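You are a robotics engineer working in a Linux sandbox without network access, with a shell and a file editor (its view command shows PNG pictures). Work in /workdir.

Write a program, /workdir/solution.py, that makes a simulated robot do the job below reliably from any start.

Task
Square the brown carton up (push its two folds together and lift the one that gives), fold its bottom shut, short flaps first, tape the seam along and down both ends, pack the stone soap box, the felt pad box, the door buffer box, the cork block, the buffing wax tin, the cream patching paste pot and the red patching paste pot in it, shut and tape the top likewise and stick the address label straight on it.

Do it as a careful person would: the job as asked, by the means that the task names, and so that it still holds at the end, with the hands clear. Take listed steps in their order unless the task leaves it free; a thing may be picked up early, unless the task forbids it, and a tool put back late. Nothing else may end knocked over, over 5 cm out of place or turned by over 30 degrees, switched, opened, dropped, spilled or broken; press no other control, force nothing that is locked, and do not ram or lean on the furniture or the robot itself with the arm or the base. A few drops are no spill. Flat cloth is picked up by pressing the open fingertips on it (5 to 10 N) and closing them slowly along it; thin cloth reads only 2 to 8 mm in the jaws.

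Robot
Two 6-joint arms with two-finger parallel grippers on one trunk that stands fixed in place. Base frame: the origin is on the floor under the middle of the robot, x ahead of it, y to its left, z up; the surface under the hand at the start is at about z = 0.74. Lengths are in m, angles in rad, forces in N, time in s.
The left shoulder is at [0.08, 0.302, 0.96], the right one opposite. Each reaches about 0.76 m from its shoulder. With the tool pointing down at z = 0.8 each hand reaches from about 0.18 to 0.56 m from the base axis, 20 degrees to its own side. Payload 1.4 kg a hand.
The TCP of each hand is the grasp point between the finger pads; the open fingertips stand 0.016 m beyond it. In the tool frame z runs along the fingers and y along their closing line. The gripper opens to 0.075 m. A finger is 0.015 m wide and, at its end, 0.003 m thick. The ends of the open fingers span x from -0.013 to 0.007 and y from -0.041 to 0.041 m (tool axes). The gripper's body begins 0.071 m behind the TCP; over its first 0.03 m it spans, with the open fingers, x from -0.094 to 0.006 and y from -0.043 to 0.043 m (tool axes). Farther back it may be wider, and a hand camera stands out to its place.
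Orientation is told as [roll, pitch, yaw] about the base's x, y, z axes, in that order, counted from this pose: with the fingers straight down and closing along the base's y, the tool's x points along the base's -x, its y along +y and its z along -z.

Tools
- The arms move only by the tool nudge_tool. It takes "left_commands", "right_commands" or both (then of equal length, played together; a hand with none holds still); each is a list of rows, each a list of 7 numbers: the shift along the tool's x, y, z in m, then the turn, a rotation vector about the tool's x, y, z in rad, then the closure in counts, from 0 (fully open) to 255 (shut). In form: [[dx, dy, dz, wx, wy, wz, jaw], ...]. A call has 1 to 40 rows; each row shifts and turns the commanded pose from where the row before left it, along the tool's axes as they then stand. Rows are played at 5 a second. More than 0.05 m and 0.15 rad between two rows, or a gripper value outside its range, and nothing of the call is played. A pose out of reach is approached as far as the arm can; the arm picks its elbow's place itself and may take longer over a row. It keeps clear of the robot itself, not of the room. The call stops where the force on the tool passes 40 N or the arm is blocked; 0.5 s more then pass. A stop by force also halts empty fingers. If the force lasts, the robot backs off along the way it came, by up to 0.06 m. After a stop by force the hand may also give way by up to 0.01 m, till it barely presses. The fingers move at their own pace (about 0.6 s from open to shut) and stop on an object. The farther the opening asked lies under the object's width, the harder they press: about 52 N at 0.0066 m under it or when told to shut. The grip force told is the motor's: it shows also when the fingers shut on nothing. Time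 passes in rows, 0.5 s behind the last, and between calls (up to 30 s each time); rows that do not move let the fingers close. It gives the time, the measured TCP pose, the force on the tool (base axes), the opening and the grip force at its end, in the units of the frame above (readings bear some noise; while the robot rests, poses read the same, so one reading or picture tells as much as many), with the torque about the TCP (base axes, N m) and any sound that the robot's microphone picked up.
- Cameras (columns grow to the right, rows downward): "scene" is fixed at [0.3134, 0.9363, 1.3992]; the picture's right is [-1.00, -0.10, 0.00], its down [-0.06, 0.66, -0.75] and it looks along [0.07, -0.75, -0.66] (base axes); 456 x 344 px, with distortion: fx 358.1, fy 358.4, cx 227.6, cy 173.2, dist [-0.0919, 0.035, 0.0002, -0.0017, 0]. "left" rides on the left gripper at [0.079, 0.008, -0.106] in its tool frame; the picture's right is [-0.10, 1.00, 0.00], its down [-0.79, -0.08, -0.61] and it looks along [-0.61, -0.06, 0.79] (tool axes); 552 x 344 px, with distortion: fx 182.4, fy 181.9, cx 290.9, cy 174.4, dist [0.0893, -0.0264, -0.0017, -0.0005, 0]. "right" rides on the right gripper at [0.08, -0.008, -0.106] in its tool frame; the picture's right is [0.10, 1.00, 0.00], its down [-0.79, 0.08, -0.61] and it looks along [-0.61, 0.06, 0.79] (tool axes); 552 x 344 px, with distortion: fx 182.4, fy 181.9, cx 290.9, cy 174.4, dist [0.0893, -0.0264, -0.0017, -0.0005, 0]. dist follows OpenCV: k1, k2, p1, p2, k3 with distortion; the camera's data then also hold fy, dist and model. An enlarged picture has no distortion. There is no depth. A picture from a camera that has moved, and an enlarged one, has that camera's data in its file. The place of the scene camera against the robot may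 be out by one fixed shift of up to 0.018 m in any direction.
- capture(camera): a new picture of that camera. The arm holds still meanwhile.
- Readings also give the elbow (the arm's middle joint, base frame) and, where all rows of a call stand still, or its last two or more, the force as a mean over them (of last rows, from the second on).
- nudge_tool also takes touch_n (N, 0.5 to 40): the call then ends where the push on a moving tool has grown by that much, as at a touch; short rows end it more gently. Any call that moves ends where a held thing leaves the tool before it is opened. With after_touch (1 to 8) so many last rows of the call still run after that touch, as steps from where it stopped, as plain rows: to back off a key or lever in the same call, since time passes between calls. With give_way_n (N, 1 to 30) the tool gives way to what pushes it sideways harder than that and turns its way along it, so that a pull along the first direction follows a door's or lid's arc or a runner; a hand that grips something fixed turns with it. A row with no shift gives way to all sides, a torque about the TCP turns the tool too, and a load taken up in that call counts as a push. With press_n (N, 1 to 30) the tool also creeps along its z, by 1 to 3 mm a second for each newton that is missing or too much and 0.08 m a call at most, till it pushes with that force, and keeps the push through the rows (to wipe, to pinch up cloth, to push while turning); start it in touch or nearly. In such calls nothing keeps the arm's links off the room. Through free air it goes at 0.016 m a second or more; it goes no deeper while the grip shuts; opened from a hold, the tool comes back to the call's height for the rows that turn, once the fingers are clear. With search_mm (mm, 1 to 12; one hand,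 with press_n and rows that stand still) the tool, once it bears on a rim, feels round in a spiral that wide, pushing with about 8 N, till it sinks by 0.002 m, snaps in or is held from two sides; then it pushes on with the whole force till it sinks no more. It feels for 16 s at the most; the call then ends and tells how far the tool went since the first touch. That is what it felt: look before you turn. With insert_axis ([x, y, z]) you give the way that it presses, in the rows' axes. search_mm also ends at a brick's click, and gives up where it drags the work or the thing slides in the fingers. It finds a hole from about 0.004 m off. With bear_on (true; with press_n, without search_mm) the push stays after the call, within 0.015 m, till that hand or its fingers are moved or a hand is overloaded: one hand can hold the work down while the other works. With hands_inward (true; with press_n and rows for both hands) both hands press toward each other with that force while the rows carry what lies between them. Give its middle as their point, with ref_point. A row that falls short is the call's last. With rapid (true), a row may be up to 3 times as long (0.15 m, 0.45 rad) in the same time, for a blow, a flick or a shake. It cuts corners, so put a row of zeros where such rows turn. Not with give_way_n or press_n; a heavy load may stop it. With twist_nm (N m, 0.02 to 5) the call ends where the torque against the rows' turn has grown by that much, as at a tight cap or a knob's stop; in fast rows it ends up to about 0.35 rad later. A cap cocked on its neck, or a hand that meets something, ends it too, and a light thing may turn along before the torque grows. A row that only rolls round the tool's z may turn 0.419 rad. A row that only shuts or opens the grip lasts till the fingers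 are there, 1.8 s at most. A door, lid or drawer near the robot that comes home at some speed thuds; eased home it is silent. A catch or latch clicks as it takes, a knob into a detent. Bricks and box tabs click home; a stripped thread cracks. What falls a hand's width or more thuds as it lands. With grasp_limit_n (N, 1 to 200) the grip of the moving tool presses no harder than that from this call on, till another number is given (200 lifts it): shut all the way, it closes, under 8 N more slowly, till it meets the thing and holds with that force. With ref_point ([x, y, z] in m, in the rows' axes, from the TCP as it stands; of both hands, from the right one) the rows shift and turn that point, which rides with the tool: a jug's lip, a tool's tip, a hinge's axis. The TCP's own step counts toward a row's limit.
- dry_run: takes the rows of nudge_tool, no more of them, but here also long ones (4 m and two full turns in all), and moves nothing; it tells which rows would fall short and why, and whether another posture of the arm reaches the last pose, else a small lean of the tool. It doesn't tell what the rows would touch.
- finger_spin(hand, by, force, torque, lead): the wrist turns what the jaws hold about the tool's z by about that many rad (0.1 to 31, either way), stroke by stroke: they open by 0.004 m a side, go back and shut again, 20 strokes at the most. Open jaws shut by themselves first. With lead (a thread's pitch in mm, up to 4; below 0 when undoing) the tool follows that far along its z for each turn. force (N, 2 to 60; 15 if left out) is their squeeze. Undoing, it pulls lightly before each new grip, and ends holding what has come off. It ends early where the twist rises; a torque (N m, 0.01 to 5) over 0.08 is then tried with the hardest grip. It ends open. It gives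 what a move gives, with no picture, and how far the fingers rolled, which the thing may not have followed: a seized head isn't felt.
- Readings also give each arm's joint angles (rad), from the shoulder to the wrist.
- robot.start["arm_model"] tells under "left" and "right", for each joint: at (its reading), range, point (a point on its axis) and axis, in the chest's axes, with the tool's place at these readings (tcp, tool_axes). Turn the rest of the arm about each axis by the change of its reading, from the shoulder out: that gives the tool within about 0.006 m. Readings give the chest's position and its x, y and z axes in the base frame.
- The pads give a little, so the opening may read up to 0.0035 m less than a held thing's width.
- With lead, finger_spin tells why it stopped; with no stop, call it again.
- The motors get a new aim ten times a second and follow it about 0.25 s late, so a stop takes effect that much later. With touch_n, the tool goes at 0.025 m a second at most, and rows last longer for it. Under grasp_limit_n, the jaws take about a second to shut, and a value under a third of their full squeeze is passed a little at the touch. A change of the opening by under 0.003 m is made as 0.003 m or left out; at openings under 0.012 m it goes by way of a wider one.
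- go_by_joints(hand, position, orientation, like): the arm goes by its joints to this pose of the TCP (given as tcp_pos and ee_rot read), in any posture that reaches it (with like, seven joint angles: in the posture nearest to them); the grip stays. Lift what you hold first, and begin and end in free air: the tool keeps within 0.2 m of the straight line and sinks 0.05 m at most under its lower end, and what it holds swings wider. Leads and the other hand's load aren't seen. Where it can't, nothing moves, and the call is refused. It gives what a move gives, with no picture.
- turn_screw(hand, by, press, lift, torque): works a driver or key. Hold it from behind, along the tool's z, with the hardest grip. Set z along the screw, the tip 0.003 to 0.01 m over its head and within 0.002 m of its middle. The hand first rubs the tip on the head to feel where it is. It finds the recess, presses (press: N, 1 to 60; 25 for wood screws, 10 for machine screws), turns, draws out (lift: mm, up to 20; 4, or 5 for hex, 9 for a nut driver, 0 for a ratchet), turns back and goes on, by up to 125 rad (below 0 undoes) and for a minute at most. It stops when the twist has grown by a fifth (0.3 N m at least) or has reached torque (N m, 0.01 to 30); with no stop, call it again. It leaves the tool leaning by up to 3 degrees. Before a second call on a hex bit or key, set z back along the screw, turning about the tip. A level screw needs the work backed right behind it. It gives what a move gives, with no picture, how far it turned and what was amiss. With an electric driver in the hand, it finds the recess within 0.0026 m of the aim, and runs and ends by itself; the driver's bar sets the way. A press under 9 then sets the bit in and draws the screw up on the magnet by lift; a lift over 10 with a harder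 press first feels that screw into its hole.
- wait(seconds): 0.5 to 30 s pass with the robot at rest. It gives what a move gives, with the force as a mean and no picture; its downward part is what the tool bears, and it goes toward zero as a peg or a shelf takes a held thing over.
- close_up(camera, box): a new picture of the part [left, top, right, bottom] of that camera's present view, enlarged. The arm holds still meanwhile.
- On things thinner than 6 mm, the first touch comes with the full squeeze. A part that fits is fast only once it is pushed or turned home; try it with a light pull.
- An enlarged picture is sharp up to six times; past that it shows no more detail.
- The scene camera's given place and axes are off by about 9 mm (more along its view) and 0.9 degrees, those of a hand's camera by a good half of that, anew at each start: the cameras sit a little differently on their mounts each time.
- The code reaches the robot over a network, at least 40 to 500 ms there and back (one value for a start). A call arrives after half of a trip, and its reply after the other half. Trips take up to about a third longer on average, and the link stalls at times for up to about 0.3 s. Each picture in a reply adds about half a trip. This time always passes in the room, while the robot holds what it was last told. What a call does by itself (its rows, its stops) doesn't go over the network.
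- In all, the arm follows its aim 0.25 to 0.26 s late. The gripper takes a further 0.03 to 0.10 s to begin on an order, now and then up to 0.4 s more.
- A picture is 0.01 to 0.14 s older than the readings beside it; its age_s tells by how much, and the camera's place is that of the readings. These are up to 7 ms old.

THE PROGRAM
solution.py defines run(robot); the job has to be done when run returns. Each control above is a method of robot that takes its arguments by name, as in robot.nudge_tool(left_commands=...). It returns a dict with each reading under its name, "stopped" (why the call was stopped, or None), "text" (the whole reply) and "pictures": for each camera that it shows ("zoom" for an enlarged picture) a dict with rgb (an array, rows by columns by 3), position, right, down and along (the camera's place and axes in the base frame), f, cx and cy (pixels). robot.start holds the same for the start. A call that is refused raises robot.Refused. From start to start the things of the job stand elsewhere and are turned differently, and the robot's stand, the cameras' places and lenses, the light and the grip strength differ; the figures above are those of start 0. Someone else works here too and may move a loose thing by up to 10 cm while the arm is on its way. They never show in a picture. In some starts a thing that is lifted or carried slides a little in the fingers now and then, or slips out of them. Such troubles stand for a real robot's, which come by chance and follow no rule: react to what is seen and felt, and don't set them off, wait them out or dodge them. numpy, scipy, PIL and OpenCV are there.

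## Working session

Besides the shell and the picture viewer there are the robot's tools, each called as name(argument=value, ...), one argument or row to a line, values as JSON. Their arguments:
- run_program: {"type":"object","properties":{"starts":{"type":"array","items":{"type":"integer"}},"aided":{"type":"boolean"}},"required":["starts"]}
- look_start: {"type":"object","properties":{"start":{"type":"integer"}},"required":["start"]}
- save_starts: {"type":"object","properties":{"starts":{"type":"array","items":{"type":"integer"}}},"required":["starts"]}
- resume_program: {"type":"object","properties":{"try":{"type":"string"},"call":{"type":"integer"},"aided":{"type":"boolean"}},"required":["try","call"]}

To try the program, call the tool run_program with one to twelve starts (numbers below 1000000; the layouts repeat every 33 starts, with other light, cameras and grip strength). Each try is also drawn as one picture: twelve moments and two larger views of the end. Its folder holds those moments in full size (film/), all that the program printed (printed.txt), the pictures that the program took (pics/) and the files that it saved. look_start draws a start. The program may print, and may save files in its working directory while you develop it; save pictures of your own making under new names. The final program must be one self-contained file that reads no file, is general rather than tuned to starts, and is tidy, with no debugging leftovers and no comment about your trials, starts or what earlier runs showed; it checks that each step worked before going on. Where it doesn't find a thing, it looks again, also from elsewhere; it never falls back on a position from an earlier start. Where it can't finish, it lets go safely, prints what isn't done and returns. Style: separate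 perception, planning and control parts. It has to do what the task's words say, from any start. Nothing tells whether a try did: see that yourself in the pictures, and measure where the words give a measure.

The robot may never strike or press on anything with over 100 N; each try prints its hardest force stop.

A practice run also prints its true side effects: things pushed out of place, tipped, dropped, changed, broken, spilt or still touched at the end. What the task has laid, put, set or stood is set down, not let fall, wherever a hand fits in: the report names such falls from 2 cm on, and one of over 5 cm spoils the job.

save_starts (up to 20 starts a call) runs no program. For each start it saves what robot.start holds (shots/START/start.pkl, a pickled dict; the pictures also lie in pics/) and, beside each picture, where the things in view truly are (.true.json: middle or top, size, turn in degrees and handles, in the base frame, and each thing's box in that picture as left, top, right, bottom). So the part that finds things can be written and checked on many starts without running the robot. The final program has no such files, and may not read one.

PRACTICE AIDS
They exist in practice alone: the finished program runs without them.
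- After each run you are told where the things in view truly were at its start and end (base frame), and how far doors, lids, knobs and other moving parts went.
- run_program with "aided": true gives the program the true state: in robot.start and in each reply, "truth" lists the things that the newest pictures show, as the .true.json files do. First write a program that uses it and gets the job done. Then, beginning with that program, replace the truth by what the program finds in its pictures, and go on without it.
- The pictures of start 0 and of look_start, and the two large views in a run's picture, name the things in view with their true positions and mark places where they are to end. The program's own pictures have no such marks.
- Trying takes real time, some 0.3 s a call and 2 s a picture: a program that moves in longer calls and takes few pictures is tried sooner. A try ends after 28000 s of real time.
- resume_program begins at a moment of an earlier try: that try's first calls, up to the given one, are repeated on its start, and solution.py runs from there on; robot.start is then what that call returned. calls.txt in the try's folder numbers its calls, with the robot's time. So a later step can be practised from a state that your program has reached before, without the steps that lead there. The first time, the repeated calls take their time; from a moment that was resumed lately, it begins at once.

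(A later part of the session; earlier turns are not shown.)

```bash
cd /workdir; cat src/50_planning.py
```

```text
# ======================================================================================================================
# Planning
# ======================================================================================================================

# Postures for the first look round, (x, y, z, pitch, roll, spin) for the left and the right hand.
SURVEY = [
    ((0.36, 0.33, 0.98, 20, 0, 0), (0.36, -0.33, 0.98, 20, 0, 0)),
    ((0.42, 0.13, 0.89, 21, 7, 61), (0.35, -0.28, 0.93, 34, -7, 105)),
    ((0.35, 0.47, 1.0, 26, -8, 129), (0.36, -0.09, 0.9, 26, 3, 117)),
    ((0.44, 0.36, 0.93, 51, -18, 70), (0.45, -0.05, 0.89, 9, -5, 138)),
    ((0.43, 0.44, 0.97, 1, 23, -1), (0.47, 0.01, 0.99, 27, 23, 94)),
    ((0.35, 0.35, 0.96, 11, 42, -56), (0.41, -0.04, 0.92, 14, 30, 107)),
    ((0.49, 0.49, 1.02, 24, -3, -75), (0.52, 0.0, 0.9, 22, 2, 129)),
    ((0.33, 0.33, 0.95, 16, -25, -84), (0.33, -0.04, 0.95, 37, -5, 110)),
    ((0.4, -0.04, 0.98, 13, -23, 16), (0.37, -0.49, 0.99, 15, 9, 33)),
    ((0.33, 0.08, 0.99, 44, 14, -100), (0.42, -0.38, 1.02, 18, 26, -83)),
    ((0.38, 0.09, 0.93, 8, -23, -123), (0.43, -0.47, 0.92, 27, 24, -132)),
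    ((0.48, -0.1, 0.99, 18, -36, -143), (0.39, -0.43, 0.92, 44, 12, -124)),
    ((0.53, 0.17, 1.0, 24, 0, 0), (0.53, -0.2, 1.0, 24, 0, 0)),
    ((0.52, 0.45, 1.0, 25, 0, 0), (0.51, -0.47, 1.0, 25, 0, 0)),
]
LOOKOUTS = [{hand: (np.array([x, y * SIDE[hand], z]), facing(-yaw * SIDE[hand], pitch)) for hand in HANDS}    # facing the carton
            for x, y, z, yaw, pitch in ((0.29, 0.2, 1.03, 52, 38), (0.37, 0.27, 1.03, 72, 40), (0.28, 0.13, 1.1, 35, 30))]
REST = LOOKOUTS[0]
ASIDE = {hand: (np.array([0.36, 0.33 * SIDE[hand], 1.03]), facing(0, 35)) for hand in HANDS}
SEARCH_POINTS = (0.45, 0.42), (0.66, 0.45), (0.66, 0.12), (0.42, 0.08), (0.3, 0.4), (0.5, -0.15)      # for the left hand
PAD, HOLD_DEPTH = np.array([-0.003, 0, 0.006]), 0.009      # the middle of the fingers' hold, and how far under a good's top
FOLD_OPENING, GUN_OPENING, LABEL_OPENING = 0.022, 0.065, 0.04
FOLD_HEIGHT = CARD + END_WALL * sind(2)
OVERBEND, SQUEEZE = 138, 8
LABEL_ACROSS = -0.032             # the label's middle from the seam
FAR_TILT = -49                    # the gun's tilt that keeps its blade off the wall that the tape ends on

# For a quarter turn of the carton, by its open end and whether it lies: where the fingertips hold it so that it comes to
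# hang the right way up, as (far, up) from its place before the turn and after it.
ROLLS = {('bottom', True): ((-0.039, 0.072), (-0.006, 0.165)), ('bottom', False): ((-0.057, 0.108), (-0.018, 0.135)),
         ('top', True): ((-0.041, 0.07), (-0.008, 0.095))}


class Stations:
    """Where the carton stands for each step: in reach of both arms, between the bench's edge and the leaflet."""

    def __init__(self, bench, front):
        edge = bench.centre[0]
        out, back = np.clip(edge - 0.3, 0, 0.03), np.clip(0.61 - front, 0, 0.03)
        self.flat = Place((0.46 - back, -0.015), 0)
        self.fold = Place((0.42 + out, 0), 14)
        self.tape = Place((0.445 + out / 3 - back / 3, -0.03), 52)
        self.long_flaps = {'top': self.tape, 'bottom': Place(self.tape.centre, 49)}      # bending them turns an empty carton
        self.pack = Place((0.425 + out, 0.03), 25)
        self.lying = self.pack.moved(0, 0.025)
        self.labels = [Place((0.44 + out / 3, 0.07), yaw) for yaw in (5, -15)]
        self.room = Block(Place((0.45, 0.005), 0), 0.24, 0.3, RIM['top'] + FLAP)
        spots = [at_height((x, y), BENCH) for x in np.arange(0.36, 0.62, 0.02) for y in np.arange(0.26, 0.64, 0.02)]
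        self.spots = sorted((spot for spot in spots if bench.inside(spot) > 0.05), key=lambda spot: norm(spot[:2] - (0.42, 0.36)))


def ease(hand, pose):
    """How far a pose is from the arm's limits, or its camera from the robot and the bench; under zero it can't be had."""
    camera = pose[0] + pose[1] @ CAMERA_CUBE
    room = min(TRUNK.distances(camera) - 0.03, SHOULDERS[hand].distances(camera) - 0.03, camera[2] - BENCH - 0.022)
    return min(reach_margin(hand, pose), 10 * room)


def easiest(hand, ways, enough=0.15):
    """The first of these ways (lists of poses) that the arm follows with ease, or else the one it follows best."""
    best, most = None, -np.inf
    for way in ways:
        margin = min(ease(hand, pose) for pose in way)
        if margin > most:
            best, most = way, margin
        if margin > enough:
            break
    return best


def clearances(hand, pose, hull, blocks):
    """How far the arm is from the bench and from each block."""
    middles, radii = arm_balls(hand, pose, hull)
    return np.array([(middles[:, 2] - BENCH - radii).min()] + [(block.distances(middles) - radii).min() for block in blocks])


def homeward(hand, point):
    return unit(at_height(shoulder_of(hand) - point, 0))


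def within_reach(hand, pose):
    """This pose or, where the arm can't take it, one that is turned a little or drawn toward the shoulder."""
    position, axes = pose
    for _ in range(50):
        q = solve_arm(hand, (position, axes))[0]
        reached, axes = chain(hand, np.clip(q, LIMITS[:, 0] + 0.12, LIMITS[:, 1] - 0.12))[2]
        if q[2] < 0.55:
            position = position + homeward(hand, position) * 0.005
        elif norm(reached - position) < 0.002:
            break
    return reached, axes


def clear_way(hand, start, goal, hull, blocks):
    """Poses to swing through, the goal last, so that the arm and what it holds pass the blocks."""
    wanted = np.minimum(0.02, np.minimum(clearances(hand, start, hull, blocks), clearances(hand, goal, hull, blocks))) - 0.003
    inward = homeward(hand, (start[0] + goal[0]) / 2)
    detours = [Z * up + inward * back + cross(Z, inward) * side for up in (0, 0.04, 0.08, 0.13, 0.2, 0.27)
               for back in (0, 0.05, 0.11) for side in (0, 0.08, -0.08)]
    best, most = None, -np.inf
    for detour in sorted(detours, key=norm):
        lifted = [within_reach(hand, shifted(end, detour)) for end in (start, goal)]
        for way in ([lifted[0], goal], [lifted[1], goal], [*lifted, goal]) if detour.any() else ([goal],):
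            room = np.inf
            for pose in (pose for a, b in zip([start] + way, way) for pose in swing_poses(hand, a, b, 0.025, 0.135)):
                room = min(room, (clearances(hand, pose, hull, blocks) - wanted).min())
                if room <= most:
                    break
            if room > most:
                best, most = way, room
            if most >= 0:
                return best
    return best


def backed(pose, by):
    return pose[0] - pose[1][:, 2] * by, pose[1]


def drag_way(hand, start, end):
    """Shut fingertips on the flat carton, from one place of it to another."""
    along = 0.135 if hand == 'left' else -0.095
    places = [start.toward(end, part) for part in np.linspace(0, 1, 8)]
    return easiest(hand, ([with_point(place.at(along, 0, FLAT_TOP), facing(place.yaw, pitch, -roll * SIDE[hand]))
                           for place in places] for pitch in (0, -10, 10, 20, 30) for roll in (15, 25)))


def fold_way(flat, rise):
    """The right hand's pose for each angle of the end walls: one fingertip at the right fold, one over the top."""
    def pose(angle, pitch):
        fold = flat.at(END_WALL * (1 - cosd(angle)) - FLAT_HALF, 0, BENCH + CARD + END_WALL * sind(angle) + rise)
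        axes = facing(flat.yaw, np.interp(angle, [30, 100], [0, pitch]), np.interp(angle, [20, 70], [28, 19]))
        return with_point(fold - Z * np.interp(angle, [2, 30], [0, 0.002]), axes, TIP - Y * FOLD_OPENING / 2)

    pitches = (0, 10, 20, 30, 40)
    margins = [min(reach_margin('right', pose(angle, pitch)) for angle in (60, 90, 120, 145)) for pitch in pitches]
    pitch = pitches[int(np.argmax(np.minimum(margins, 0.2)))]
    return lambda angle: pose(angle, pitch)


def clamp_ways(steps):
    """Both hands' ways to carry the carton clamped by its end walls; each step is a place and a height between them.

    Only a corner of each hand's shut fingertips touches, so that the carton swings freely on them."""
    def pose(hand, place, height, pitch, lean, spin):
        inward, ahead = -SIDE[hand] * place.left, place.far * cosd(pitch) + Z * sind(pitch)
        axes = pointing(place.far * sind(pitch) - Z * cosd(pitch) + inward * tand(lean), inward * tand(spin) - ahead)
        point = place.at(SIDE[hand] * (HALF_LENGTH + CARD / 2 + FINGER_END[1]), 0, BENCH + height)
        return with_point(point, axes, TIP + X * FINGER_END[0])

    def way(hand, *slant):
        return easiest(hand, ([pose(hand, *step, pitch, *slant) for step in steps] for pitch in (15, 25, 5, 35, -5, 45, 55, 62)), 0.2)

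    return {hand: easiest(hand, (way(hand, *slant) for slant in ((28, 18), (28, 12), (24, 10), (20, 7))), 0.01) for hand in HANDS}


def carry_steps(start, first, end, last, top):
    """Up from the first height to the top one, across, and down to the last."""
    across = 2 + int(max(norm(end.centre - start.centre) / 0.012, abs(wrap(end.yaw - start.yaw)) / 4))
    return ([(start, height) for height in np.arange(first, top, 0.008)] +
            [(start.toward(end, part), top) for part in np.linspace(0, 1, across)] +
            [(end, height) for height in (top, top, *np.arange(top, last - 0.002, -0.005))])


def slide_steps(carton, end):
    """Bottom up, the carton hangs by its walls' upper edges. Top up, it is held low and the arms only ease its weight."""
    height = RIM[carton.end] - BENCH - (0.017 if carton.end == 'bottom' else 0.04)
    return carry_steps(carton.place, height, end, height, height + 0.02)


def roll_steps(carton, end):
    (far, first), (far_after, last) = ROLLS[carton.end, carton.lying]
    return carry_steps(carton.place.moved(0, far), first, end.moved(0, far_after), last, np.hypot(first, last) + 0.02)


class Flap:
    """How one hand's shut fingertips turn a flap, inward (sense 1) or outward, from the angle that it rests at to a peak.

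    The left hand takes the left short flap and the far long one. Each hand reaches in from its own side with its camera
    outward: that way it fits between the long flaps."""

    def __init__(self, hand, carton, rim, short, rest, peak):
        self.short, self.rest, self.sense, self.full_turn = short, rest, np.sign(peak - rest), abs(peak - rest)
        self.aimed, self.effort = 0.0, 1.0
        self.end, self.aside = carton.left * SIDE[hand], carton.far
        if short:
            self.outward, self.hinge = self.end, carton.at(HALF_LENGTH * SIDE[hand], 0.02, rim - SHORT_DROP)
        else:
            self.outward, self.hinge = carton.far * SIDE[hand], carton.at(0, HALF_WIDTH * SIDE[hand], rim)
            if hand == 'right':
                self.end, self.aside = -carton.far, -carton.left

    def touch(self, turn):
        """The hand's pose on the flap turned that far, and the push that usually bends it on from there."""
        angle = self.rest + self.sense * turn
        lean, skew = (np.interp(angle, [90, 150], [38, 24]), 18) if self.short else (57, -12)
        axes = pointing(-Z - self.end * tand(lean) + self.aside * tand(skew), self.end)
        up, out = Z * cosd(angle) - self.outward * sind(angle), self.outward * cosd(angle) + Z * sind(angle)
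        again = self.rest * self.sense > 15                  # a crease that has been bent that way before is springy for longer
        radius = np.interp(angle, [30, 150], [0.06, 0.054]) if self.short else 0.055 if again else 0.06
        point, face, lever = self.hinge + up * radius, out * self.sense, radius
        if self.sense * angle < 0 and self.sense > 0:
            point, face, lever = self.hinge + up * FLAP - Z * (FLAP - radius), self.outward, radius * cosd(angle / 2)
        elif self.sense < 0:
            point = point + face * (FLAP - radius) * tand(max(0, lean + angle))
        corner = np.clip(-0.02 * face @ axes, -FINGER_END, FINGER_END)
        shares = ([0, 38], [0, 0.9]) if again else ([0, 10, 22, 35, 70, 150], [0, 0.7, 1, 1, 0.82, 0.66])
        moment = np.interp(turn, *shares) * (0.29 if self.short else 0.45)
        slant = 0 if self.short else np.interp(angle, [20, 50], [0, 0.15])      # keeps the fingertips from sliding to the hinge
        return with_point(point + face * CARD / 2, axes, TIP + corner), (up * slant - face) * moment / lever * self.effort

    def turn_at(self, tip):
        """How far the flap is turned, from where the fingertips have got to."""
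        position, axes = self.touch(self.aimed)[0]
        there, meant = (np.degrees(np.arctan2((self.hinge - point) @ self.outward, point[2] - self.hinge[2]))
                        for point in (tip, position + axes @ TIP))
        return self.aimed + self.sense * wrap(there - meant)


class Brace(Flap):
    """While one long flap is turned alone, the other hand pushes back on the opposite wall, lest the carton slide."""

    def __init__(self, hand, carton, rim, flap):
        super().__init__(hand, carton, rim, False, 0, flap.full_turn)
        self.flap = flap

    def touch(self, turn):
        return shifted(super().touch(0)[0], -Z * 0.07), -self.outward * 0.8 * max(0, self.flap.touch(turn)[1] @ self.outward)

    def turn_at(self, tip):
        return self.aimed


class Grasp:
    """The left hand on a good. The good squares itself to the jaws as they shut, so that roll and askew don't last.

    turn is from the good's length to the hand's heading, and shift is along that from its middle to the fingers."""

    def __init__(self, good, turn, pitch, shift, roll=0.0, askew=0.0):
        self.good, self.turn, self.pitch, self.shift, self.roll, self.askew = good, turn, pitch, shift, roll, askew
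        self.span = good.length if turn % 180 == 90 else good.width
        self.spare = (good.length + good.width - self.span - self.span * tand(abs(askew))) / 2 - abs(shift)      # to its end
        self.opening = min(OPEN, self.span / cosd(askew) + 0.014 * tand(abs(askew)) + 0.02)

    def taking(self, place):
        point = at_height(place.centre + heading(place.yaw + self.turn) * self.shift, BENCH + self.good.height - HOLD_DEPTH)
        return with_point(point, facing(place.yaw + self.turn + self.askew, self.pitch, self.roll), PAD)

    def corners(self):
        """The held good's outline at its foot and its top, in tool axes."""
        place = Place(ZERO, 0)
        position, axes = Grasp(self.good, self.turn, self.pitch, self.shift).taking(place)
        return (np.vstack([self.good.outline(place, BENCH + z) for z in (0, self.good.height)]) - position) @ axes

    def hull(self):
        corners = self.corners()[::6 if self.good.round else 1]
        return np.column_stack([corners + 0.2 * (corners.mean(0) - corners), np.full(len(corners), 0.01)])

    def setting(self, point, yaw, pitch, roll=0.0):
        """The hand's pose that has the good over a point, and its lowest edge level with it."""
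        axes = facing(yaw, pitch, roll)
        position = with_point(point + heading(yaw) * self.shift, axes, PAD)[0]
        return at_height(position, point[2] - (self.corners() @ axes[2]).min()), axes


class Slot:
    """Where a good goes in the open carton, and how the hand has to lean to fit in there."""

    def __init__(self, along, across, floor, pitch, roll, shift=0.0, on=None):
        self.along, self.across, self.floor, self.pitch, self.roll, self.shift = along, across, floor, pitch, roll, shift
        self.on = on

    def place(self, carton):
        return Place(carton.at(self.along, self.across + 0.017 * sind(self.roll)), carton.yaw - 90)

    def way(self, carton, grasp):
        """From over the flaps into the carton, sideways over the other goods, and straight down to the slot."""
        def pose(part, z, pitch):
            return grasp.setting(carton.at(self.along * (0.6 + 0.4 * part), self.across * (0.5 + 0.5 * part), z),
                                 carton.yaw - 90, pitch, self.roll * (0.5 + 0.5 * part))

        return [easiest('left', ([pose(0, RIM['top'] + FLAP + 0.015, pitch)] for pitch in max(self.pitch, 5) + np.arange(0, 30, 5)))[0],
                pose(0.1, self.floor + 0.075, np.clip(self.pitch, 0, 28)), pose(0.9, self.floor + 0.038, self.pitch),
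                pose(1, self.floor + 0.006, self.pitch), pose(1, self.floor, self.pitch)]


# The ends hold only low things: the short flaps swing far down into them as they are folded.
SLOTS = {SOAP: Slot(-0.067, -0.035, BENCH + 0.007, 27, -15, -0.009), CORK: Slot(-0.07, 0.036, BENCH + 0.007, 30, 15, -0.01),
         FELT: Slot(0.018, -0.037, BENCH + 0.006, 6, -14, 0.009), TIN: Slot(0.002, 0.034, BENCH + 0.004, 5, 17),
         BUFFERS: Slot(0.071, 0.032, BENCH + 0.007, -9, 13, 0.012),
         CREAM_POT: Slot(0.01, -0.035, BENCH + 0.037, 12, -14, on=FELT), RED_POT: Slot(0.001, 0.033, BENCH + 0.034, 12, 14, on=TIN)}


def hover(hand, pose):
    """A little over a pose, and nearer where the arm wouldn't reach that."""
    return easiest(hand, ([shifted(pose, Z * 0.035 + homeward(hand, pose[0]) * back)] for back in (0, 0.006, 0.012, 0.018)), 0.06)[0]


def fits(pose, opening, blocks, leeway=0.0):
    """Whether the left hand can come down to this pose between the blocks."""
    if ease('left', pose) < (0.02 if pose[1][2, 2] > -0.7 else 0.08) - 10 * leeway:
        return False
    middles, radii = arm_balls('left', pose, hand_hull(opening))
    return all((block.distances(middles) - radii).min() > 0.001 - leeway for block in blocks)


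def find_grasp(good, place, blocks, to_pack):
    """The plainest grasp that fits: one that suits the good's slot, or else any that lifts it. None if there is none."""
    slot, radial = SLOTS[good], bearing(place.centre - shoulder_of('left'))
    if to_pack:
        leans = [(slot.pitch + off, slot.shift, abs(off) / 8) for off in (0, 6, 12, 17, -6, -12)]
    else:
        leans = [(pitch, shift, abs(pitch - 15) / 20 - shift * 60) for pitch in range(0, 54, 4)
                 for shift in (0, -0.15 * good.length, -0.3 * good.length)[:3 - 2 * good.round]]
    if good.round:
        turns = [(radial - place.yaw + off, 0, abs(off) / 90) for off in range(-105, 120, 15)]
    else:
        turns = [(turn, askew, abs(askew) / 12 + abs(wrap(place.yaw + turn - radial)) / 180 + (turn % 180) / 60)
                 for turn in range(0, 360, 180 if to_pack or good.length > 0.065 else 90)
                 for askew in ((0, 15, -15, 30, -30) if turn % 180 == 0 else (0,))
                 if abs(wrap(place.yaw + turn + askew - radial)) < 115]
    choices = sorted((lean[2] + turn[2] + abs(roll) / 8, turn[0], *lean[:2], roll, turn[1])
                     for lean in leans for turn in turns for roll in ((0, 8, -8) if to_pack else (0, 8, -8, 16, -16)))
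    for _, *choice in choices:
        grasp = Grasp(good, *choice)
        if (to_pack or grasp.spare > 0.006) and fits(grasp.taking(place), grasp.opening, blocks):
            return grasp
    return None


def tug_way(good, place, blocks):
    """Shut fingertips on the top of a good that is too far off to be taken, and on toward the shoulder. None if they don't fit."""
    inward = homeward('left', place.centre)
    top = at_height(place.centre + inward * 0.005, BENCH + good.height)
    for pitch, spin in itertools.product(range(55, 80, 5), (90, -90)):
        pose = with_point(top, facing(bearing(-inward), pitch, 0, spin))
        way = [shifted(pose, Z * 0.025 + inward * 0.005), pose, shifted(pose, inward * 0.06)]
        if all(fits(pose, 0, blocks, -0.003) and clearances('left', pose, hand_hull(0), [])[0] > 0.005 for pose in way):
            return way
    return None


def find_spot(grasp, spots, blocks, later_blocks, to_pack):
    """Where on the bench to set a held good down: its place and the hand's pose. None if no spot will do.

    With to_pack it has to be ready for its slot there, once the later blocks stand too."""
    good = grasp.good
    pitch = grasp.pitch - np.clip(grasp.pitch - SLOTS[good].pitch, -8, 8)
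    for spot in spots:
        radial = bearing(spot - shoulder_of('left'))
        for off in (0, 35, -35, 70, -70):
            place = Place(spot, radial + off - grasp.turn)
            outline = np.vstack([good.outline(place, BENCH), spot])
            if any(block.level_distances(outline).min() < 0.022 for block in blocks + later_blocks):
                continue
            pose = grasp.setting(spot, radial + off, pitch)
            if fits(pose, grasp.span + 0.02, blocks) and (not to_pack or fits(
                    Grasp(good, 0 if grasp.turn % 180 == 90 else grasp.turn, SLOTS[good].pitch + 6, SLOTS[good].shift).taking(place),
                    good.width + 0.02, blocks + later_blocks)):
                return place, pose
    return None


def handle_pose(gun, to_work):
    """The hand on the lying gun's handle: as it comes, or the other way round, as it has to be to work the gun."""
    grip = WORK_GRIP if to_work else CARRY_GRIP
    return gun.at(HANDLE_LEFT, grip, HANDLE_HEIGHT), facing(gun.yaw, 10 * to_work, 0, 180 * to_work)


def on_gun(left, far, to_work=True):
    """A point of the held gun's middle plane, in tool axes."""
    gun = Place(ZERO, 0)
    position, axes = handle_pose(gun, to_work)
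    return axes.T @ (gun.at(left, far, GUN_HEIGHT) - position)


def gun_hull(to_work):
    balls = [(*point, 0.026) for point in circle(0.029)[::3]] + [(-0.045, 0.06, 0.022), (-0.057, 0.1, 0.02), (HANDLE_LEFT, -0.178, 0.014)]
    return np.array([(*on_gun(left, far, to_work), radius) for left, far, radius in balls])


def find_gun_spot(bench, blocks):
    """A place right of the work where the gun lies so that the hand can take it either way round. None if there is none."""
    outline = [*circle(ROLL)[::2], (-0.071, 0.118), (-0.048, 0.118), (-0.071, 0.06), (-0.045, -0.06), (-0.039, -0.12),
               (-0.015, -0.12), (-0.039, -0.19), (-0.015, -0.19)]
    spots = [Place((x, y), yaw) for x in np.arange(0.26, 0.6, 0.015) for y in np.arange(-0.66, -0.34, 0.015) for yaw in range(20, 101, 10)]
    spots.sort(key=lambda spot: norm(spot.centre[:2] - (0.42, -0.42)) + abs(spot.yaw - 65) / 500)
    for room in (0.03, 0.02, 0.01):
        for spot in spots:
            points = np.array([spot.at(*point) for point in outline])
            if (points[:, 1].max() > -0.29 or bench.inside(spot.centre) < 0.03 + room or
                    min(block.level_distances(points).min() for block in blocks) < room):
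                continue
            poses = [shifted(handle_pose(spot, to_work), Z * up) for to_work in (False, True) for up in (0, 0.09)]
            if all(ease('right', pose) > 7 * room and clearances('right', pose, hand_hull(GUN_OPENING), blocks).min() > 0.003
                   for pose in poses):
                return spot
    return None


def roller_pose(carton, along, z, tilt):
    """The hand with the gun's roller over the seam, and the gun tilted from straight down toward the carton's left."""
    ahead = -Z * cosd(tilt) + carton.left * sind(tilt)
    gun = np.column_stack([ahead, cross(ahead, carton.far), -carton.far])
    return with_point(carton.at(along, 0, z), gun @ handle_pose(Place(ZERO, 0), True)[1], on_gun(*ROLLER_AT))


def seam_pose(carton, along, z):
    """The left hand's open fingertips on both long flaps."""
    def pose(lean):
        return with_point(carton.at(along, 0, z), pointing(-Z - carton.left * tand(lean), carton.left))

    return easiest('left', ([pose(lean)] for lean in (30, 25, 20, 15, 10, 0)))[0]


def steady_pose(carton, z):
    """The left hand's shut fingertips on the shut carton's far flap, with the arm low and out of the gun's way."""
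    return easiest('left', ([with_point(carton.at(0.045, 0.051, z + 0.003), facing(yaw, 75, 0, 90))]
                            for yaw in (-90, -82, -75, -65)))[0]


def peel_way(label, tilt, skew):
    """The right hand's way to the label's free end, and on with it off the feeder.

    skew is how far the fingers are turned in the plane of the pinched end."""
    pose = with_point(label.at(0, 0.013 - LABEL_LENGTH / 2, FEEDER_TOP),
                      pointing(label.far * cosd(tilt) - Z * sind(tilt), label.left) @ about_y(rad(skew)))
    return [backed(pose, 0.045), pose] + [shifted(pose, (Z - label.far / 2) * up) for up in (0.02, 0.06, 0.12)]


def lay_way(carton, skew):
    """The right hand's way that sets the hanging label's end on the near top flap, and lays the rest down from there."""
    axes, free = pointing(carton.left * cosd(32) - Z * sind(32), -carton.far) @ about_y(rad(skew)), LABEL_LENGTH - 0.012
    way = [with_point(carton.at(LABEL_LENGTH / 2 - free * cosd(angle), LABEL_ACROSS, RIM['top'] + CARD / 2 + free * sind(angle)), axes)
           for angle in np.linspace(43, 4, 13)]
    return [shifted(way[0], Z * 0.03)] + way


def label_plan(label, cartons):
    """Which of these places of the carton, and which tilt and skew, let the right hand both take the label and lay it."""
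    def margin(carton, tilt, skew):
        return min(ease('right', pose) for pose in peel_way(label, tilt, skew) + lay_way(carton, skew))

    plans = [(carton, tilt, skew) for skew in (0, 15, -15, 30, -30) for carton in cartons for tilt in (40, 48, 55, 32, 62)]
    return max(plans, key=lambda plan: min(margin(*plan), 0.1))


def rub_pose(carton, along, up, lean):
    """The left hand's fingertips over the label."""
    return with_point(carton.at(along, LABEL_ACROSS, RIM['top'] + CARD / 2 + up), pointing(-Z - carton.left * tand(lean), carton.left))


def view_pose(point, axes, distance):
    """The hand's pose, with these axes, that has a point in the free middle of its camera's view."""
    return with_point(point, axes, CAMERA + distance * np.array([-sind(10), 0, cosd(10)]))


def view_poses(hand, point, distance, pitch):
    """Poses from which the hand's camera sees a point from different sides."""
    radial = bearing(point - shoulder_of(hand))
    return [easiest(hand, ([within_reach(hand, view_pose(point, facing(radial + turn, pitch - steeper), distance))]
                           for steeper in (0, 12, 24, 36, 48)), 0.11)[0] for turn in (0, -40, 40)]


def end_view(carton):
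    """The pose from which the right hand's camera sees the seam and the end wall that faces away from the robot."""
    return within_reach('right', with_point(carton.at(-HALF_LENGTH - 0.12, -0.22, BENCH + 0.27), facing(carton.yaw - 5, 38), CAMERA))
```

```bash
cd /workdir; cat src/40_eyes.py
```

```text
# How colours stand against the bench's: logs of (brightness, red over green, green over blue), and their spreads.
COLOURS = {
    'bench': ((0, 0, 0), (0.2, 0.04, 0.055)),
    'card': ((-0.22, 0.11, 0.145), (0.25, 0.035, 0.04)),
    'orange': ((-0.3, 0.33, 0.56), (0.35, 0.08, 0.13)),
    'red': ((-1.08, 1.07, -0.08), (0.35, 0.2, 0.12)),
    'paper': ((0.28, -0.15, -0.25), (0.2, 0.04, 0.05)),
    'blue': ((-0.2, -0.57, -0.47), (0.35, 0.18, 0.12)),
    'green': ((-0.2, -0.46, 0.33), (0.35, 0.14, 0.17)),
    'white': ((0.24, -0.12, -0.21), (0.2, 0.035, 0.045)),
    'cork': ((-0.3, 0.04, -0.04), (0.35, 0.07, 0.08)),
    'yellow': ((0.08, 0.03, 0.58), (0.25, 0.06, 0.14)),
    'cream': ((0.26, -0.11, -0.16), (0.2, 0.035, 0.045)),
    'clay': ((-0.66, 0.61, 0.04), (0.3, 0.14, 0.1)),
}
DIRECTIONS = 8
PLAIN_EDGE = 0.12        # what an edge's strength is taken for where it can't be seen


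def tones(view, blur):
    return np.log(cv2.GaussianBlur(view.rgb.astype(np.float32), (0, 0), blur) + 10)


class Sight:
    """A hand picture made ready for matching: its edges by direction, its colours, and what the robot hides of it."""

    def __init__(self, view, bench_tone):
        self.view, self.bench_tone = view, bench_tone
        dark = cv2.dilate((~lit(view)).astype(np.uint8), np.ones((7, 7), np.uint8))
        hull = hand_hull(view.opening)[1:]
        own = self.shadow_of(view.tool[0] + hull[:, :3] @ view.tool[1].T, hull[:, 3] + 0.004)
        self.clear = 1 - (own & dark | self.shadow_of(*view.other_arm))
        self.clear[[0, -1]], self.clear[:, [0, -1]] = 0, 0
        tone = tones(view, 0.7)
        across, down = (cv2.Sobel(tone, cv2.CV_32F, *order, scale=1 / 8) for order in ((1, 0), (0, 1)))
        xx, xy, yy = (across * across).mean(2), (across * down).mean(2), (down * down).mean(2)
        steep = [np.sqrt(np.maximum(xx * sind(way) ** 2 - 2 * xy * sind(way) * cosd(way) + yy * cosd(way) ** 2, 0))
                 for way in np.arange(DIRECTIONS) * 180 / DIRECTIONS]
        strengths = [np.maximum(steep[i] - steep[i - DIRECTIONS // 2], 0) for i in range(DIRECTIONS)]
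        self.edges = np.vstack([255 * np.where(self.clear, strength / (strength + 0.03), PLAIN_EDGE)
                                for strength in strengths]).astype(np.uint8)
        self.likenesses = {}

    def raised(self, rise):
        """The same picture, as if taken from that much higher."""
        sight = copy.copy(self)
        sight.view = copy.copy(self.view)
        sight.view.position = self.view.position + Z * rise
        return sight

    def shadow_of(self, middles, radii):
        """The pixels that these balls cover."""
        rows, columns = self.view.rgb.shape[:2]
        grid = np.stack(np.meshgrid(np.arange(2, columns, 4), np.arange(2, rows, 4)), -1)
        rays = self.view.local_rays(grid) @ self.view.axes.T
        offsets = middles - self.view.position
        along = rays @ offsets.T / np.linalg.norm(rays, axis=1)[:, None]
        covered = ((along > 0) & ((offsets ** 2).sum(1) - along ** 2 < radii ** 2)).any(1)
        return cv2.resize(covered.reshape(grid.shape[:2]).astype(np.uint8), (columns, rows), interpolation=cv2.INTER_NEAREST)

    def colours(self, blur=1.0):
        red, green, blue = cv2.split(tones(self.view, blur) - self.bench_tone)
        return np.dstack([green, red - green, green - blue])

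    def likeness(self, colour):
        """For each pixel, from 0 to 255, how like this colour it is. A channel near its top may truly be brighter."""
        if colour not in self.likenesses:
            middle, spread = np.float32(COLOURS[colour])
            off = (self.colours(2.5 if colour == 'cork' else 1.0) - middle) / spread
            unclipped = np.clip((255 - np.float32(self.view.rgb[..., [1, 0, 1]])) / 20, 0.35, 1)
            likeness = self.clear / (1 + ((np.where(off < 0, off * unclipped, off) ** 2).sum(2) / 4) ** 2)
            if colour == 'cork':
                speckle = cv2.GaussianBlur(np.abs(tones(self.view, 0.6) - tones(self.view, 1.5))[..., 1], (0, 0), 1.6)
                likeness = np.sqrt(likeness) * np.clip((speckle - 0.03) / 0.06, 0, 1)
            self.likenesses[colour] = (255 * likeness).astype(np.uint8)
        return self.likenesses[colour]

    def sharpness(self, points):
        """Pixels per millimetre on a level face at these points; zero where they are hidden or seen too flatly."""
        rays = points - self.view.position
        steepness = -rays[..., 2] / np.linalg.norm(rays, axis=-1)
        scale = self.view.lens[0, 0] / 1000 / np.maximum(rays @ self.view.axes[:, 2], 0.05)
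        return self.view.sample(points, self.clear) * np.where(steepness > 0.4, scale * steepness, 0)


class Shape:
    """A thing's faces and edges in its own axes (far, left, z), as points to look for in pictures."""

    def __init__(self, spacing):
        self.spacing = spacing
        self.triangles, self.edges, self.patches, self.around = [], [], {}, []

    def edge(self, a, b):
        count = max(1, round(norm(b - a) / self.spacing))
        self.edges += [(a + (b - a) * (i + 0.5) / count, unit(b - a)) for i in range(count)]

    def face(self, corners, colour=None, edges=None):
        """A flat convex face. Its edges are numbered by their first corners; all show unless some are given."""
        corners = np.asarray(corners, float)
        middle, following = corners.mean(0), np.roll(corners, -1, 0)
        self.triangles += [(corners[0], a, b) for a, b in zip(corners[1:-1], corners[2:])]
        for i in range(len(corners)) if edges is None else edges:
            self.edge(corners[i], following[i])
        if colour:
            rim = np.vstack([corners, (corners + following) / 2])[::1 + len(corners) // 8]
            self.patches.setdefault(colour, []).extend([*(middle + 0.8 * (rim - middle)), *(middle + 0.45 * (rim - middle))[::2]])
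        return self

    def prism(self, outline, low, high, colour, margin=0.007):
        """An upright solid on an outline of (far, left) corners, with nothing of its colour for a margin round it."""
        foot, top = (np.column_stack([outline, np.full(len(outline), z)]) for z in (low, high))
        boxy = len(outline) == 4
        self.face(top, colour)
        for i in range(len(outline)):
            self.face([foot[i - 1], foot[i], top[i], top[i - 1]], colour if colour == 'cork' else None, (0, 1) if boxy else (0,))
            outward = unit(top[i - 1] + top[i] - 2 * top.mean(0)) * margin
            self.around += [(colour, level[i - 1] + (level[i] - level[i - 1]) * part + outward)
                            for level in (foot, top) for part in ((0.15, 0.5, 0.85) if boxy else (0.5,))]
        return self

    def sheet(self, corners, colour, edges, margin=0.01):
        """A face of one colour, which ends at those of its edges that show."""
        corners = np.asarray(corners, float)
        self.face(corners, colour, edges)
        for i in edges:
            a, b = corners[i], corners[(i + 1) % len(corners)]
            outward = unit(cross(b - a, cross(b - a, corners.mean(0) - a))) * margin
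            self.around += [(colour, a + (b - a) * part + outward) for part in (0.15, 0.5, 0.85)]
        return self

    def first_hits(self, eye, points):
        """How far toward each point, as a part of the way, the line of sight first meets the thing."""
        a, b, c = np.array(self.triangles).transpose(1, 0, 2) - eye
        rays, normals = points - eye, np.cross(b - a, c - a)
        sides = np.sign([rays @ np.cross(p, q).T for p, q in ((a, b), (b, c), (c, a))])
        parts = (a * normals).sum(1) / (rays @ normals.T + 1e-15)
        return np.where((np.abs(sides.sum(0)) == 3) & (parts > 0), parts, np.inf).min(1)

    def seen_from(self, eye):
        """What shows from there: points of edges with their directions, and (colour, points on it, points beside it)."""
        def showing(points):
            return (1 - self.first_hits(eye, points)) * np.linalg.norm(points - eye, axis=1) < 0.002

        edges = np.array(self.edges)
        patches = []
        for colour, points in self.patches.items():
            points, beside = np.array(points), np.array([point for like, point in self.around if like == colour]).reshape(-1, 3)
            patches.append((colour, points[showing(points)], beside[np.isinf(self.first_hits(eye, beside))]))
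        return edges[showing(edges[:, 0])], patches


def rectangle(far, left, half_far, half_left):
    return np.array([far, left]) + np.array([[1, 1], [-1, 1], [-1, -1], [1, -1]]) * [half_far, half_left]


def circle(radius):
    return np.array([heading(turn)[:2] for turn in range(0, 360, 18)]) * radius * 1.008


class Match:
    """How well a shape fits some pictures, at places near a first guess."""

    def __init__(self, shape, sights, place):
        self.place = place
        self.radius = max(np.hypot(point[0], point[1]) for point, _ in shape.edges)
        self.weights = np.array([0.15, 1.2] if 'cork' in shape.patches else [1, 0.5])     # speckles are all edges
        self.parts = []
        for sight in sights:
            eye = about_z(-rad(place.yaw)) @ (sight.view.position - at_height(place.centre, 0))
            self.parts.append((sight, *shape.seen_from(eye)))

    def scores(self, shifts, yaw, blur):
        """For each shift: the strength of its edges, the fit of its colours, and the part of its edges in view."""
        turn, total = about_z(rad(yaw)).T, np.zeros((3, len(shifts)))
        for sight, edges, patches in self.parts:
            view, (rows, columns) = sight.view, sight.clear.shape
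            middles = (at_height(self.place.centre, 0) + shifts - view.position) @ view.axes

            def sampled(image, points, layers=0):
                pixels = np.clip(view.pixels(middles[:, None] + points @ turn @ view.axes), 0, [columns - 1, rows - 1])
                pixels[..., 1] += layers * rows
                return cv2.remap(image, pixels.astype(np.float32), None, cv2.INTER_LINEAR).mean(1) if len(points) else 0

            ends = [view.pixels(middles.mean(0) + (edges[:, 0] + edges[:, 1] * step) @ turn @ view.axes) for step in (0, 0.002)]
            ways = np.round(np.arctan2(*(ends[1] - ends[0]).T[::-1]) / np.pi * DIRECTIONS) % DIRECTIONS
            share = len(edges) / max(6, sum(len(part[1]) for part in self.parts))
            total[0] += share * sampled(blur(sight), edges[:, 0], ways) / 255
            for colour, on, beside in patches:
                total[1] += share * (sampled(sight.likeness(colour), on) - sampled(sight.likeness(colour), beside)) / 255 / len(patches)
            total[2] += share * sampled(sight.clear, edges[:, 0])
        return total

    def best(self, reach, swing, step):
        """The best place within reach and swing (degrees), tried in steps of that length."""
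        grid = np.arange(-np.ceil(reach / step), np.ceil(reach / step) + 1) * step
        shifts = np.array([(x, y, 0) for x in grid for y in grid if np.hypot(x, y) <= reach + step])
        count = int(np.ceil(rad(swing) * self.radius / step))
        yaws = self.place.yaw + np.linspace(-swing, swing, 2 * count + 1)
        blurred = {}

        def blur(sight):
            if sight not in blurred:
                pixels = step * sight.view.lens[0, 0] / norm(sight.view.position - self.place.centre)
                blurred[sight] = cv2.GaussianBlur(sight.edges, (0, 0), max(0.8, 0.45 * pixels))
            return blurred[sight]

        scores = np.array([self.scores(shifts, yaw, blur) for yaw in yaws])
        i, k = np.unravel_index(np.argmax(self.weights @ scores[:, :2]), (len(yaws), len(shifts)))
        return Found(Place(self.place.centre + shifts[k], yaws[i]), *scores[i, :, k], self.weights)


class Found:
    """Where a shape fits best, and how well, counting only what is in view."""

    def __init__(self, place, edges, colours, in_view, weights):
        self.place, self.in_view = place, in_view
        self.edges = (edges - PLAIN_EDGE * (1 - in_view)) / max(in_view, 0.3)
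        self.colours = colours / max(in_view, 0.3)
        self.score = weights @ [self.edges, self.colours]
        self.rise = 0.0

    def beats(self, score):
        return self.score > score and self.in_view > 0.45


def fit(shape, sights, place, reach, swing):
    """Coarse to fine, the best place of a shape within reach and swing (degrees) of a guess."""
    step = min(reach / 4, max(0.006, reach / 14))
    while True:
        match = Match(shape, sights, place)
        found = match.best(reach, swing, step)
        if step < 0.0008:
            return found
        place, reach, swing, step = found.place, 1.5 * step, min(swing, np.degrees(2 * step / match.radius)), step / 2.5


def fit_near(shape, sights, place, reach, swing):
    """The same from close by, where a thing's size also tells how much higher the hand is than it reads."""
    best = fit(shape, sights, place, reach, swing)
    for rise in (-0.008, -0.004, 0.004, 0.008, 0.012, 0.016):
        found = fit(shape, [sight.raised(rise) for sight in sights], best.place, reach, swing)
        found.rise = rise
        best = max(best, found, key=lambda one: one.score - 6 * abs(one.rise))
    return best


def clearest(sights, point, count):
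    """The pictures that show the surroundings of a point best."""
    points = point + np.array([[heading(turn) * 0.035 for turn in range(0, 360, 45)]])
    sharpness = [sight.sharpness(points).mean() * (sight.sharpness(points) > 0).mean() ** 2 for sight in sights]
    return [sights[i] for i in np.argsort(sharpness)[::-1][:count] if sharpness[i] > 0.25 * max(sharpness)]


def colour_chart(sights, colour, chart, z):
    """How like a colour each cell of the chart is at that height, and whether it was seen at all."""
    points = chart.points(z)
    total, weights = np.zeros((2, *chart.shape))
    for sight in sights:
        weight = sight.sharpness(points)
        total += weight * sight.view.sample(points, sight.likeness(colour)) / 255
        weights += weight
    return total / np.maximum(weights, 1e-3), weights > 0


def bench_tone(views):
    """The bench's usual colour in these pictures of one camera, taken from its sides, where the carton isn't."""
    points = Chart((0.3, 0.7), (-0.55, 0.55), 0.006).points(BENCH)
    seen = [view.sample(points, tones(view, 1))[(view.sample(points, lit(view).astype(np.uint8)) > 0) & (np.abs(points[..., 1]) > 0.25) &
                                                (np.linalg.norm(points - view.position, axis=2) < 2 * (view.position[2] - BENCH))]
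            for view in views]
    return np.median(np.vstack(seen), 0).astype(np.float32)


class Figure:
    """What is looked for: a shape, and the level patch of one colour that gives it away.

    swing is how far it may be turned, and turns lists (turn from the patch, swing about that) to try its shape at."""

    def __init__(self, shape, colour, patch, z, swing, turns):
        self.shape, self.colour, self.patch, self.z, self.swing, self.turns = shape, colour, patch, z, swing, turns

    def guesses(self, sights, chart, allowed):
        """The allowed places on a chart where such a patch stands out, the clearest first."""
        likeness = colour_chart(sights, self.colour, chart, self.z)[0].astype(np.float32)
        radius = np.linalg.norm(self.patch, axis=1).max()
        half = int(1.45 * radius / chart.cell) + 2
        yaws = np.arange(-self.swing, self.swing + 1, 7.5) if len(self.patch) == 4 else [0]
        contrasts = []
        for turn in yaws:
            corners = -(self.patch @ about_z(rad(turn))[:2, :2].T)[:, ::-1] / chart.cell
            inside, all_round = (cv2.fillConvexPoly(np.zeros((2 * half + 1,) * 2, np.float32),
                                                    np.int32(16 * (half + corners * grown)), 1, shift=4) for grown in (0.92, 1.45))
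            ring = all_round - inside
            contrasts.append(cv2.filter2D(likeness, -1, inside / inside.sum() - ring / ring.sum(), borderType=cv2.BORDER_CONSTANT))
        most = np.max(contrasts, 0) * allowed(chart.points(BENCH))
        rows, columns = np.nonzero((most == cv2.dilate(most, np.ones((half, half)))) & (most > max(0.04, 0.2 * most.max())))
        return [Place(chart.place(columns[i], rows[i], BENCH), yaws[np.argmax(contrasts, 0)[rows[i], columns[i]]])
                for i in np.argsort(-most[rows, columns])]

    def candidates(self, sights, chart, allowed, count):
        found = []
        for guess in self.guesses(sights, chart, allowed)[:count]:
            best = clearest(sights, at_height(guess.centre, self.z), 6)
            fits = [fit(self.shape, best, Place(guess.centre, guess.yaw + turn), 4 * chart.cell, min(self.swing, swing))
                    for turn, swing in self.turns]
            found.append(max(fits, key=lambda one: one.score))
        return found


def block_figure(outline, low, high, colour, swing, spacing, margin=0.007):
    turns = [(turn, 22) for turn in range(0, 180, 45 if swing == 90 else 180)]
    return Figure(Shape(spacing).prism(outline, low, high, colour, margin), colour, outline, high, swing, turns)


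def label_figure(z):
    return block_figure(rectangle(0, 0, LABEL_LENGTH / 2, LABEL_WIDTH / 2), z - 0.0002, z, 'paper', 75, 0.012)


def gun_figure():
    shape = Shape(0.014).prism(circle(ROLL), BENCH + 0.005, ROLL_TOP, 'orange')
    shape.patches['orange'] = [at_height(point, ROLL_TOP) for point in circle((ROLL + HUB) / 2)]
    shape.face([at_height(point, ROLL_TOP + 0.002) for point in circle(HUB)], 'red')
    shape.prism(rectangle(-0.126, HANDLE_LEFT, 0.064, 0.0115), HANDLE_HEIGHT - 0.008, HANDLE_HEIGHT + 0.017, 'red', 0.009)
    return Figure(shape, 'red', circle(HUB), ROLL_TOP, 180, [(turn, 45) for turn in range(0, 360, 90)])


FIGURES = {good: block_figure(circle(good.width / 2) if good.round else rectangle(0, 0, good.length / 2, good.width / 2),
                              BENCH, BENCH + good.height, good.colour, 0 if good.round else 90, 0.008) for good in GOODS}
FIGURES['flat'] = block_figure(rectangle(0, 0, WALL / 2 + FLAP, FLAT_HALF), BENCH + 0.003, BENCH + 0.007, 'card', 60, 0.02, 0.012)
FIGURES['gun'], FIGURES['label'] = gun_figure(), label_figure(FEEDER_TOP)


def find_things(things, sights, allowed, enough):
    """The allowed places of those things that these pictures show well enough, the best fits first and one to a place."""
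    candidates = []
    for thing in things:
        if thing == 'flat':
            chart = Chart((0.1, 0.85), (-0.45, 0.55), 0.006)
        else:
            chart = Chart((0.18, 0.86), (-0.25, 0.72) if thing in GOODS else (-0.75, 0.25), 0.004)
        candidates += [(thing, found) for found in FIGURES[thing].candidates(sights, chart, allowed, 8 if thing in GOODS else 3)]
    places = {}
    for thing, found in sorted(candidates, key=lambda candidate: -candidate[1].score):
        if (thing not in places and found.beats(enough) and allowed(found.place.centre) and
                all(norm(found.place.centre - other.centre) > 0.03 for other in places.values())):
            places[thing] = found.place
    return places


def bench_shape():
    """The bench's near edge and ends, from the middle of that edge."""
    shape = Shape(0.03)
    for side in (-1, 1):
        for corners in ([(0, side * 0.2), (0, side * BENCH_HALF), (0.04, side * BENCH_HALF), (0.04, side * 0.2)],
                        [(0, side * BENCH_HALF), (0.45, side * BENCH_HALF), (0.45, side * 0.61), (0, side * 0.61)]):
            shape.sheet([at_height(corner, BENCH) for corner in corners], 'bench', (0,), 0.02)
    return shape


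def board_shape():
    """The leaflet that leans at the back of the bench, from the middle of its lower edge."""
    half = BOARD_LENGTH / 2
    corners = [(0, -half, BENCH), (0, half, BENCH), (BOARD_LEAN, half, BOARD_TOP), (BOARD_LEAN, -half, BOARD_TOP)]
    return Shape(0.025).sheet(corners, 'paper', range(4), 0.015)


def carton_shape(carton, flap=None):
    """The whole carton, or only one flap's free edge and the card just inside it, as far as the rest lets that be seen."""
    shape = Shape(0.012 if flap else 0.02)
    for name, corners, edges in carton.panels():
        if not flap:
            shape.sheet(corners, 'card', edges)
            continue
        shape.face(corners, None, (2,) if name == flap else ())
        if name == flap:
            a, b, c, d = np.array(corners)
            shape.patches['card'] = [a + (b - a) * part + (d - a) * out for part in np.linspace(0.1, 0.9, 7) for out in (0.75, 0.88)]
    return shape


def fit_carton(carton, sights, reach, swing, flaps):
    """The carton as these pictures show it, and how well it fits. flaps gives the range of those whose angle isn't known."""
    def placed(trials, reach, swing):
        fits = [(trial, fit(carton_shape(trial), sights, trial.place, reach, swing)) for trial in trials]
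        trial, found = max(fits, key=lambda pair: pair[1].score)
        return trial.changed(found.place), found

    def flap_score(name, angle):
        return Match(carton_shape(carton.changed(**{name: angle}), name), sights, carton.place).best(0, 0, 0.003).score

    tube = carton.is_tube()
    least = -80 if carton.lying and reach > 0.1 else -32
    carton, found = placed([carton.changed(shear=shear) for shear in (range(least, 17, 8) if tube else [0])], reach, swing)
    for _ in range(2):
        for name, (low, high) in flaps.items():
            carton = carton.changed(**{name: max(np.arange(low, high + 1, 2), key=lambda angle: flap_score(name, angle))})
        carton, found = placed([carton.changed(shear=carton.angles['shear'] + more) for more in ((0, -2, 2) if tube else [0])], 0.008, 3)
    return carton, found


def find_bench(sights):
    marks = (0.22, 0.45), (0.22, 0.25), (0.22, -0.35), (0.45, 0.65), (0.45, -0.65)
    place = fit(bench_shape(), [sight for mark in marks for sight in clearest(sights, at_height(mark, BENCH), 2)],
                Place((0.26, 0), 0), 0.13, 4).place
    return Bench(place.centre, place.yaw)


def find_board(sights):
    ahead = [sight for sight in sights if sight.view.axes[0, 2] > 0.55 and sight.view.position[2] > 0.98]
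    found = fit(board_shape(), ahead, Place((0.72, 0.03), 0), 0.3, 20)
    return Board(found.place) if found.edges > 0.4 else None


def in_slot(good, place, floor, sight):
    """Whether a picture into the carton shows a good standing on a floor of that height, at about this place."""
    return fit(FIGURES[good].shape, [sight.raised(BENCH - floor)], place, 0.025, min(FIGURES[good].swing, 20)).beats(0.4)


def tape_cover(carton, sight, side):
    """The part that is taped of the seam (side 0), or of the strip down the left (1) or the right end (-1).

    The tape is a deeper orange than the card beside it, whatever the light."""
    top = RIM[carton.end] + CARD
    if side:
        line = [(side * (HALF_LENGTH + CARD), top - down) for down in np.linspace(0.012, 0.036, 7)]
    else:
        line = [(left, top) for left in np.linspace(-0.1, 0.1, 21)]
    points = np.array([[carton.place.at(left, far, z) for far in (-0.055, -0.008, 0.008, 0.055)] for left, z in line])
    depth = sight.view.sample(points, sight.colours()[..., 1:].sum(2))
    seen = sight.view.sample(points, sight.clear).all(1)
    return float(np.mean((depth[:, 1:3].min(1) - depth[:, [0, 3]].mean(1) > 0.15)[seen])) if seen.mean() > 0.5 else 0.0


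class Eyes:
    """The hand cameras, and the bench's colour as each of them sees it."""

    def __init__(self, rig, views):
        self.rig = rig
        self.bench_tones = {hand: bench_tone([view for view in views if view.camera == hand]) for hand in HANDS}

    def sight_of(self, view):
        return Sight(view, self.bench_tones[view.camera])

    def look(self, hand, middle=None, radius=0.0):
        """A new picture, or one enlarged on a ball."""
        if middle is None:
            return self.sight_of(self.rig.look(hand))
        view = self.rig.placed(self.rig.lenses[hand])
        pixels = view.project(middle + radius * np.vstack([view.axes.T[:2], -view.axes.T[:2]]))
        size = np.array(view.rgb.shape[1::-1])
        return self.sight_of(self.rig.look(hand, [*np.clip(pixels.min(0), 0, size - 80), *np.clip(pixels.max(0), 80, size)]))
```

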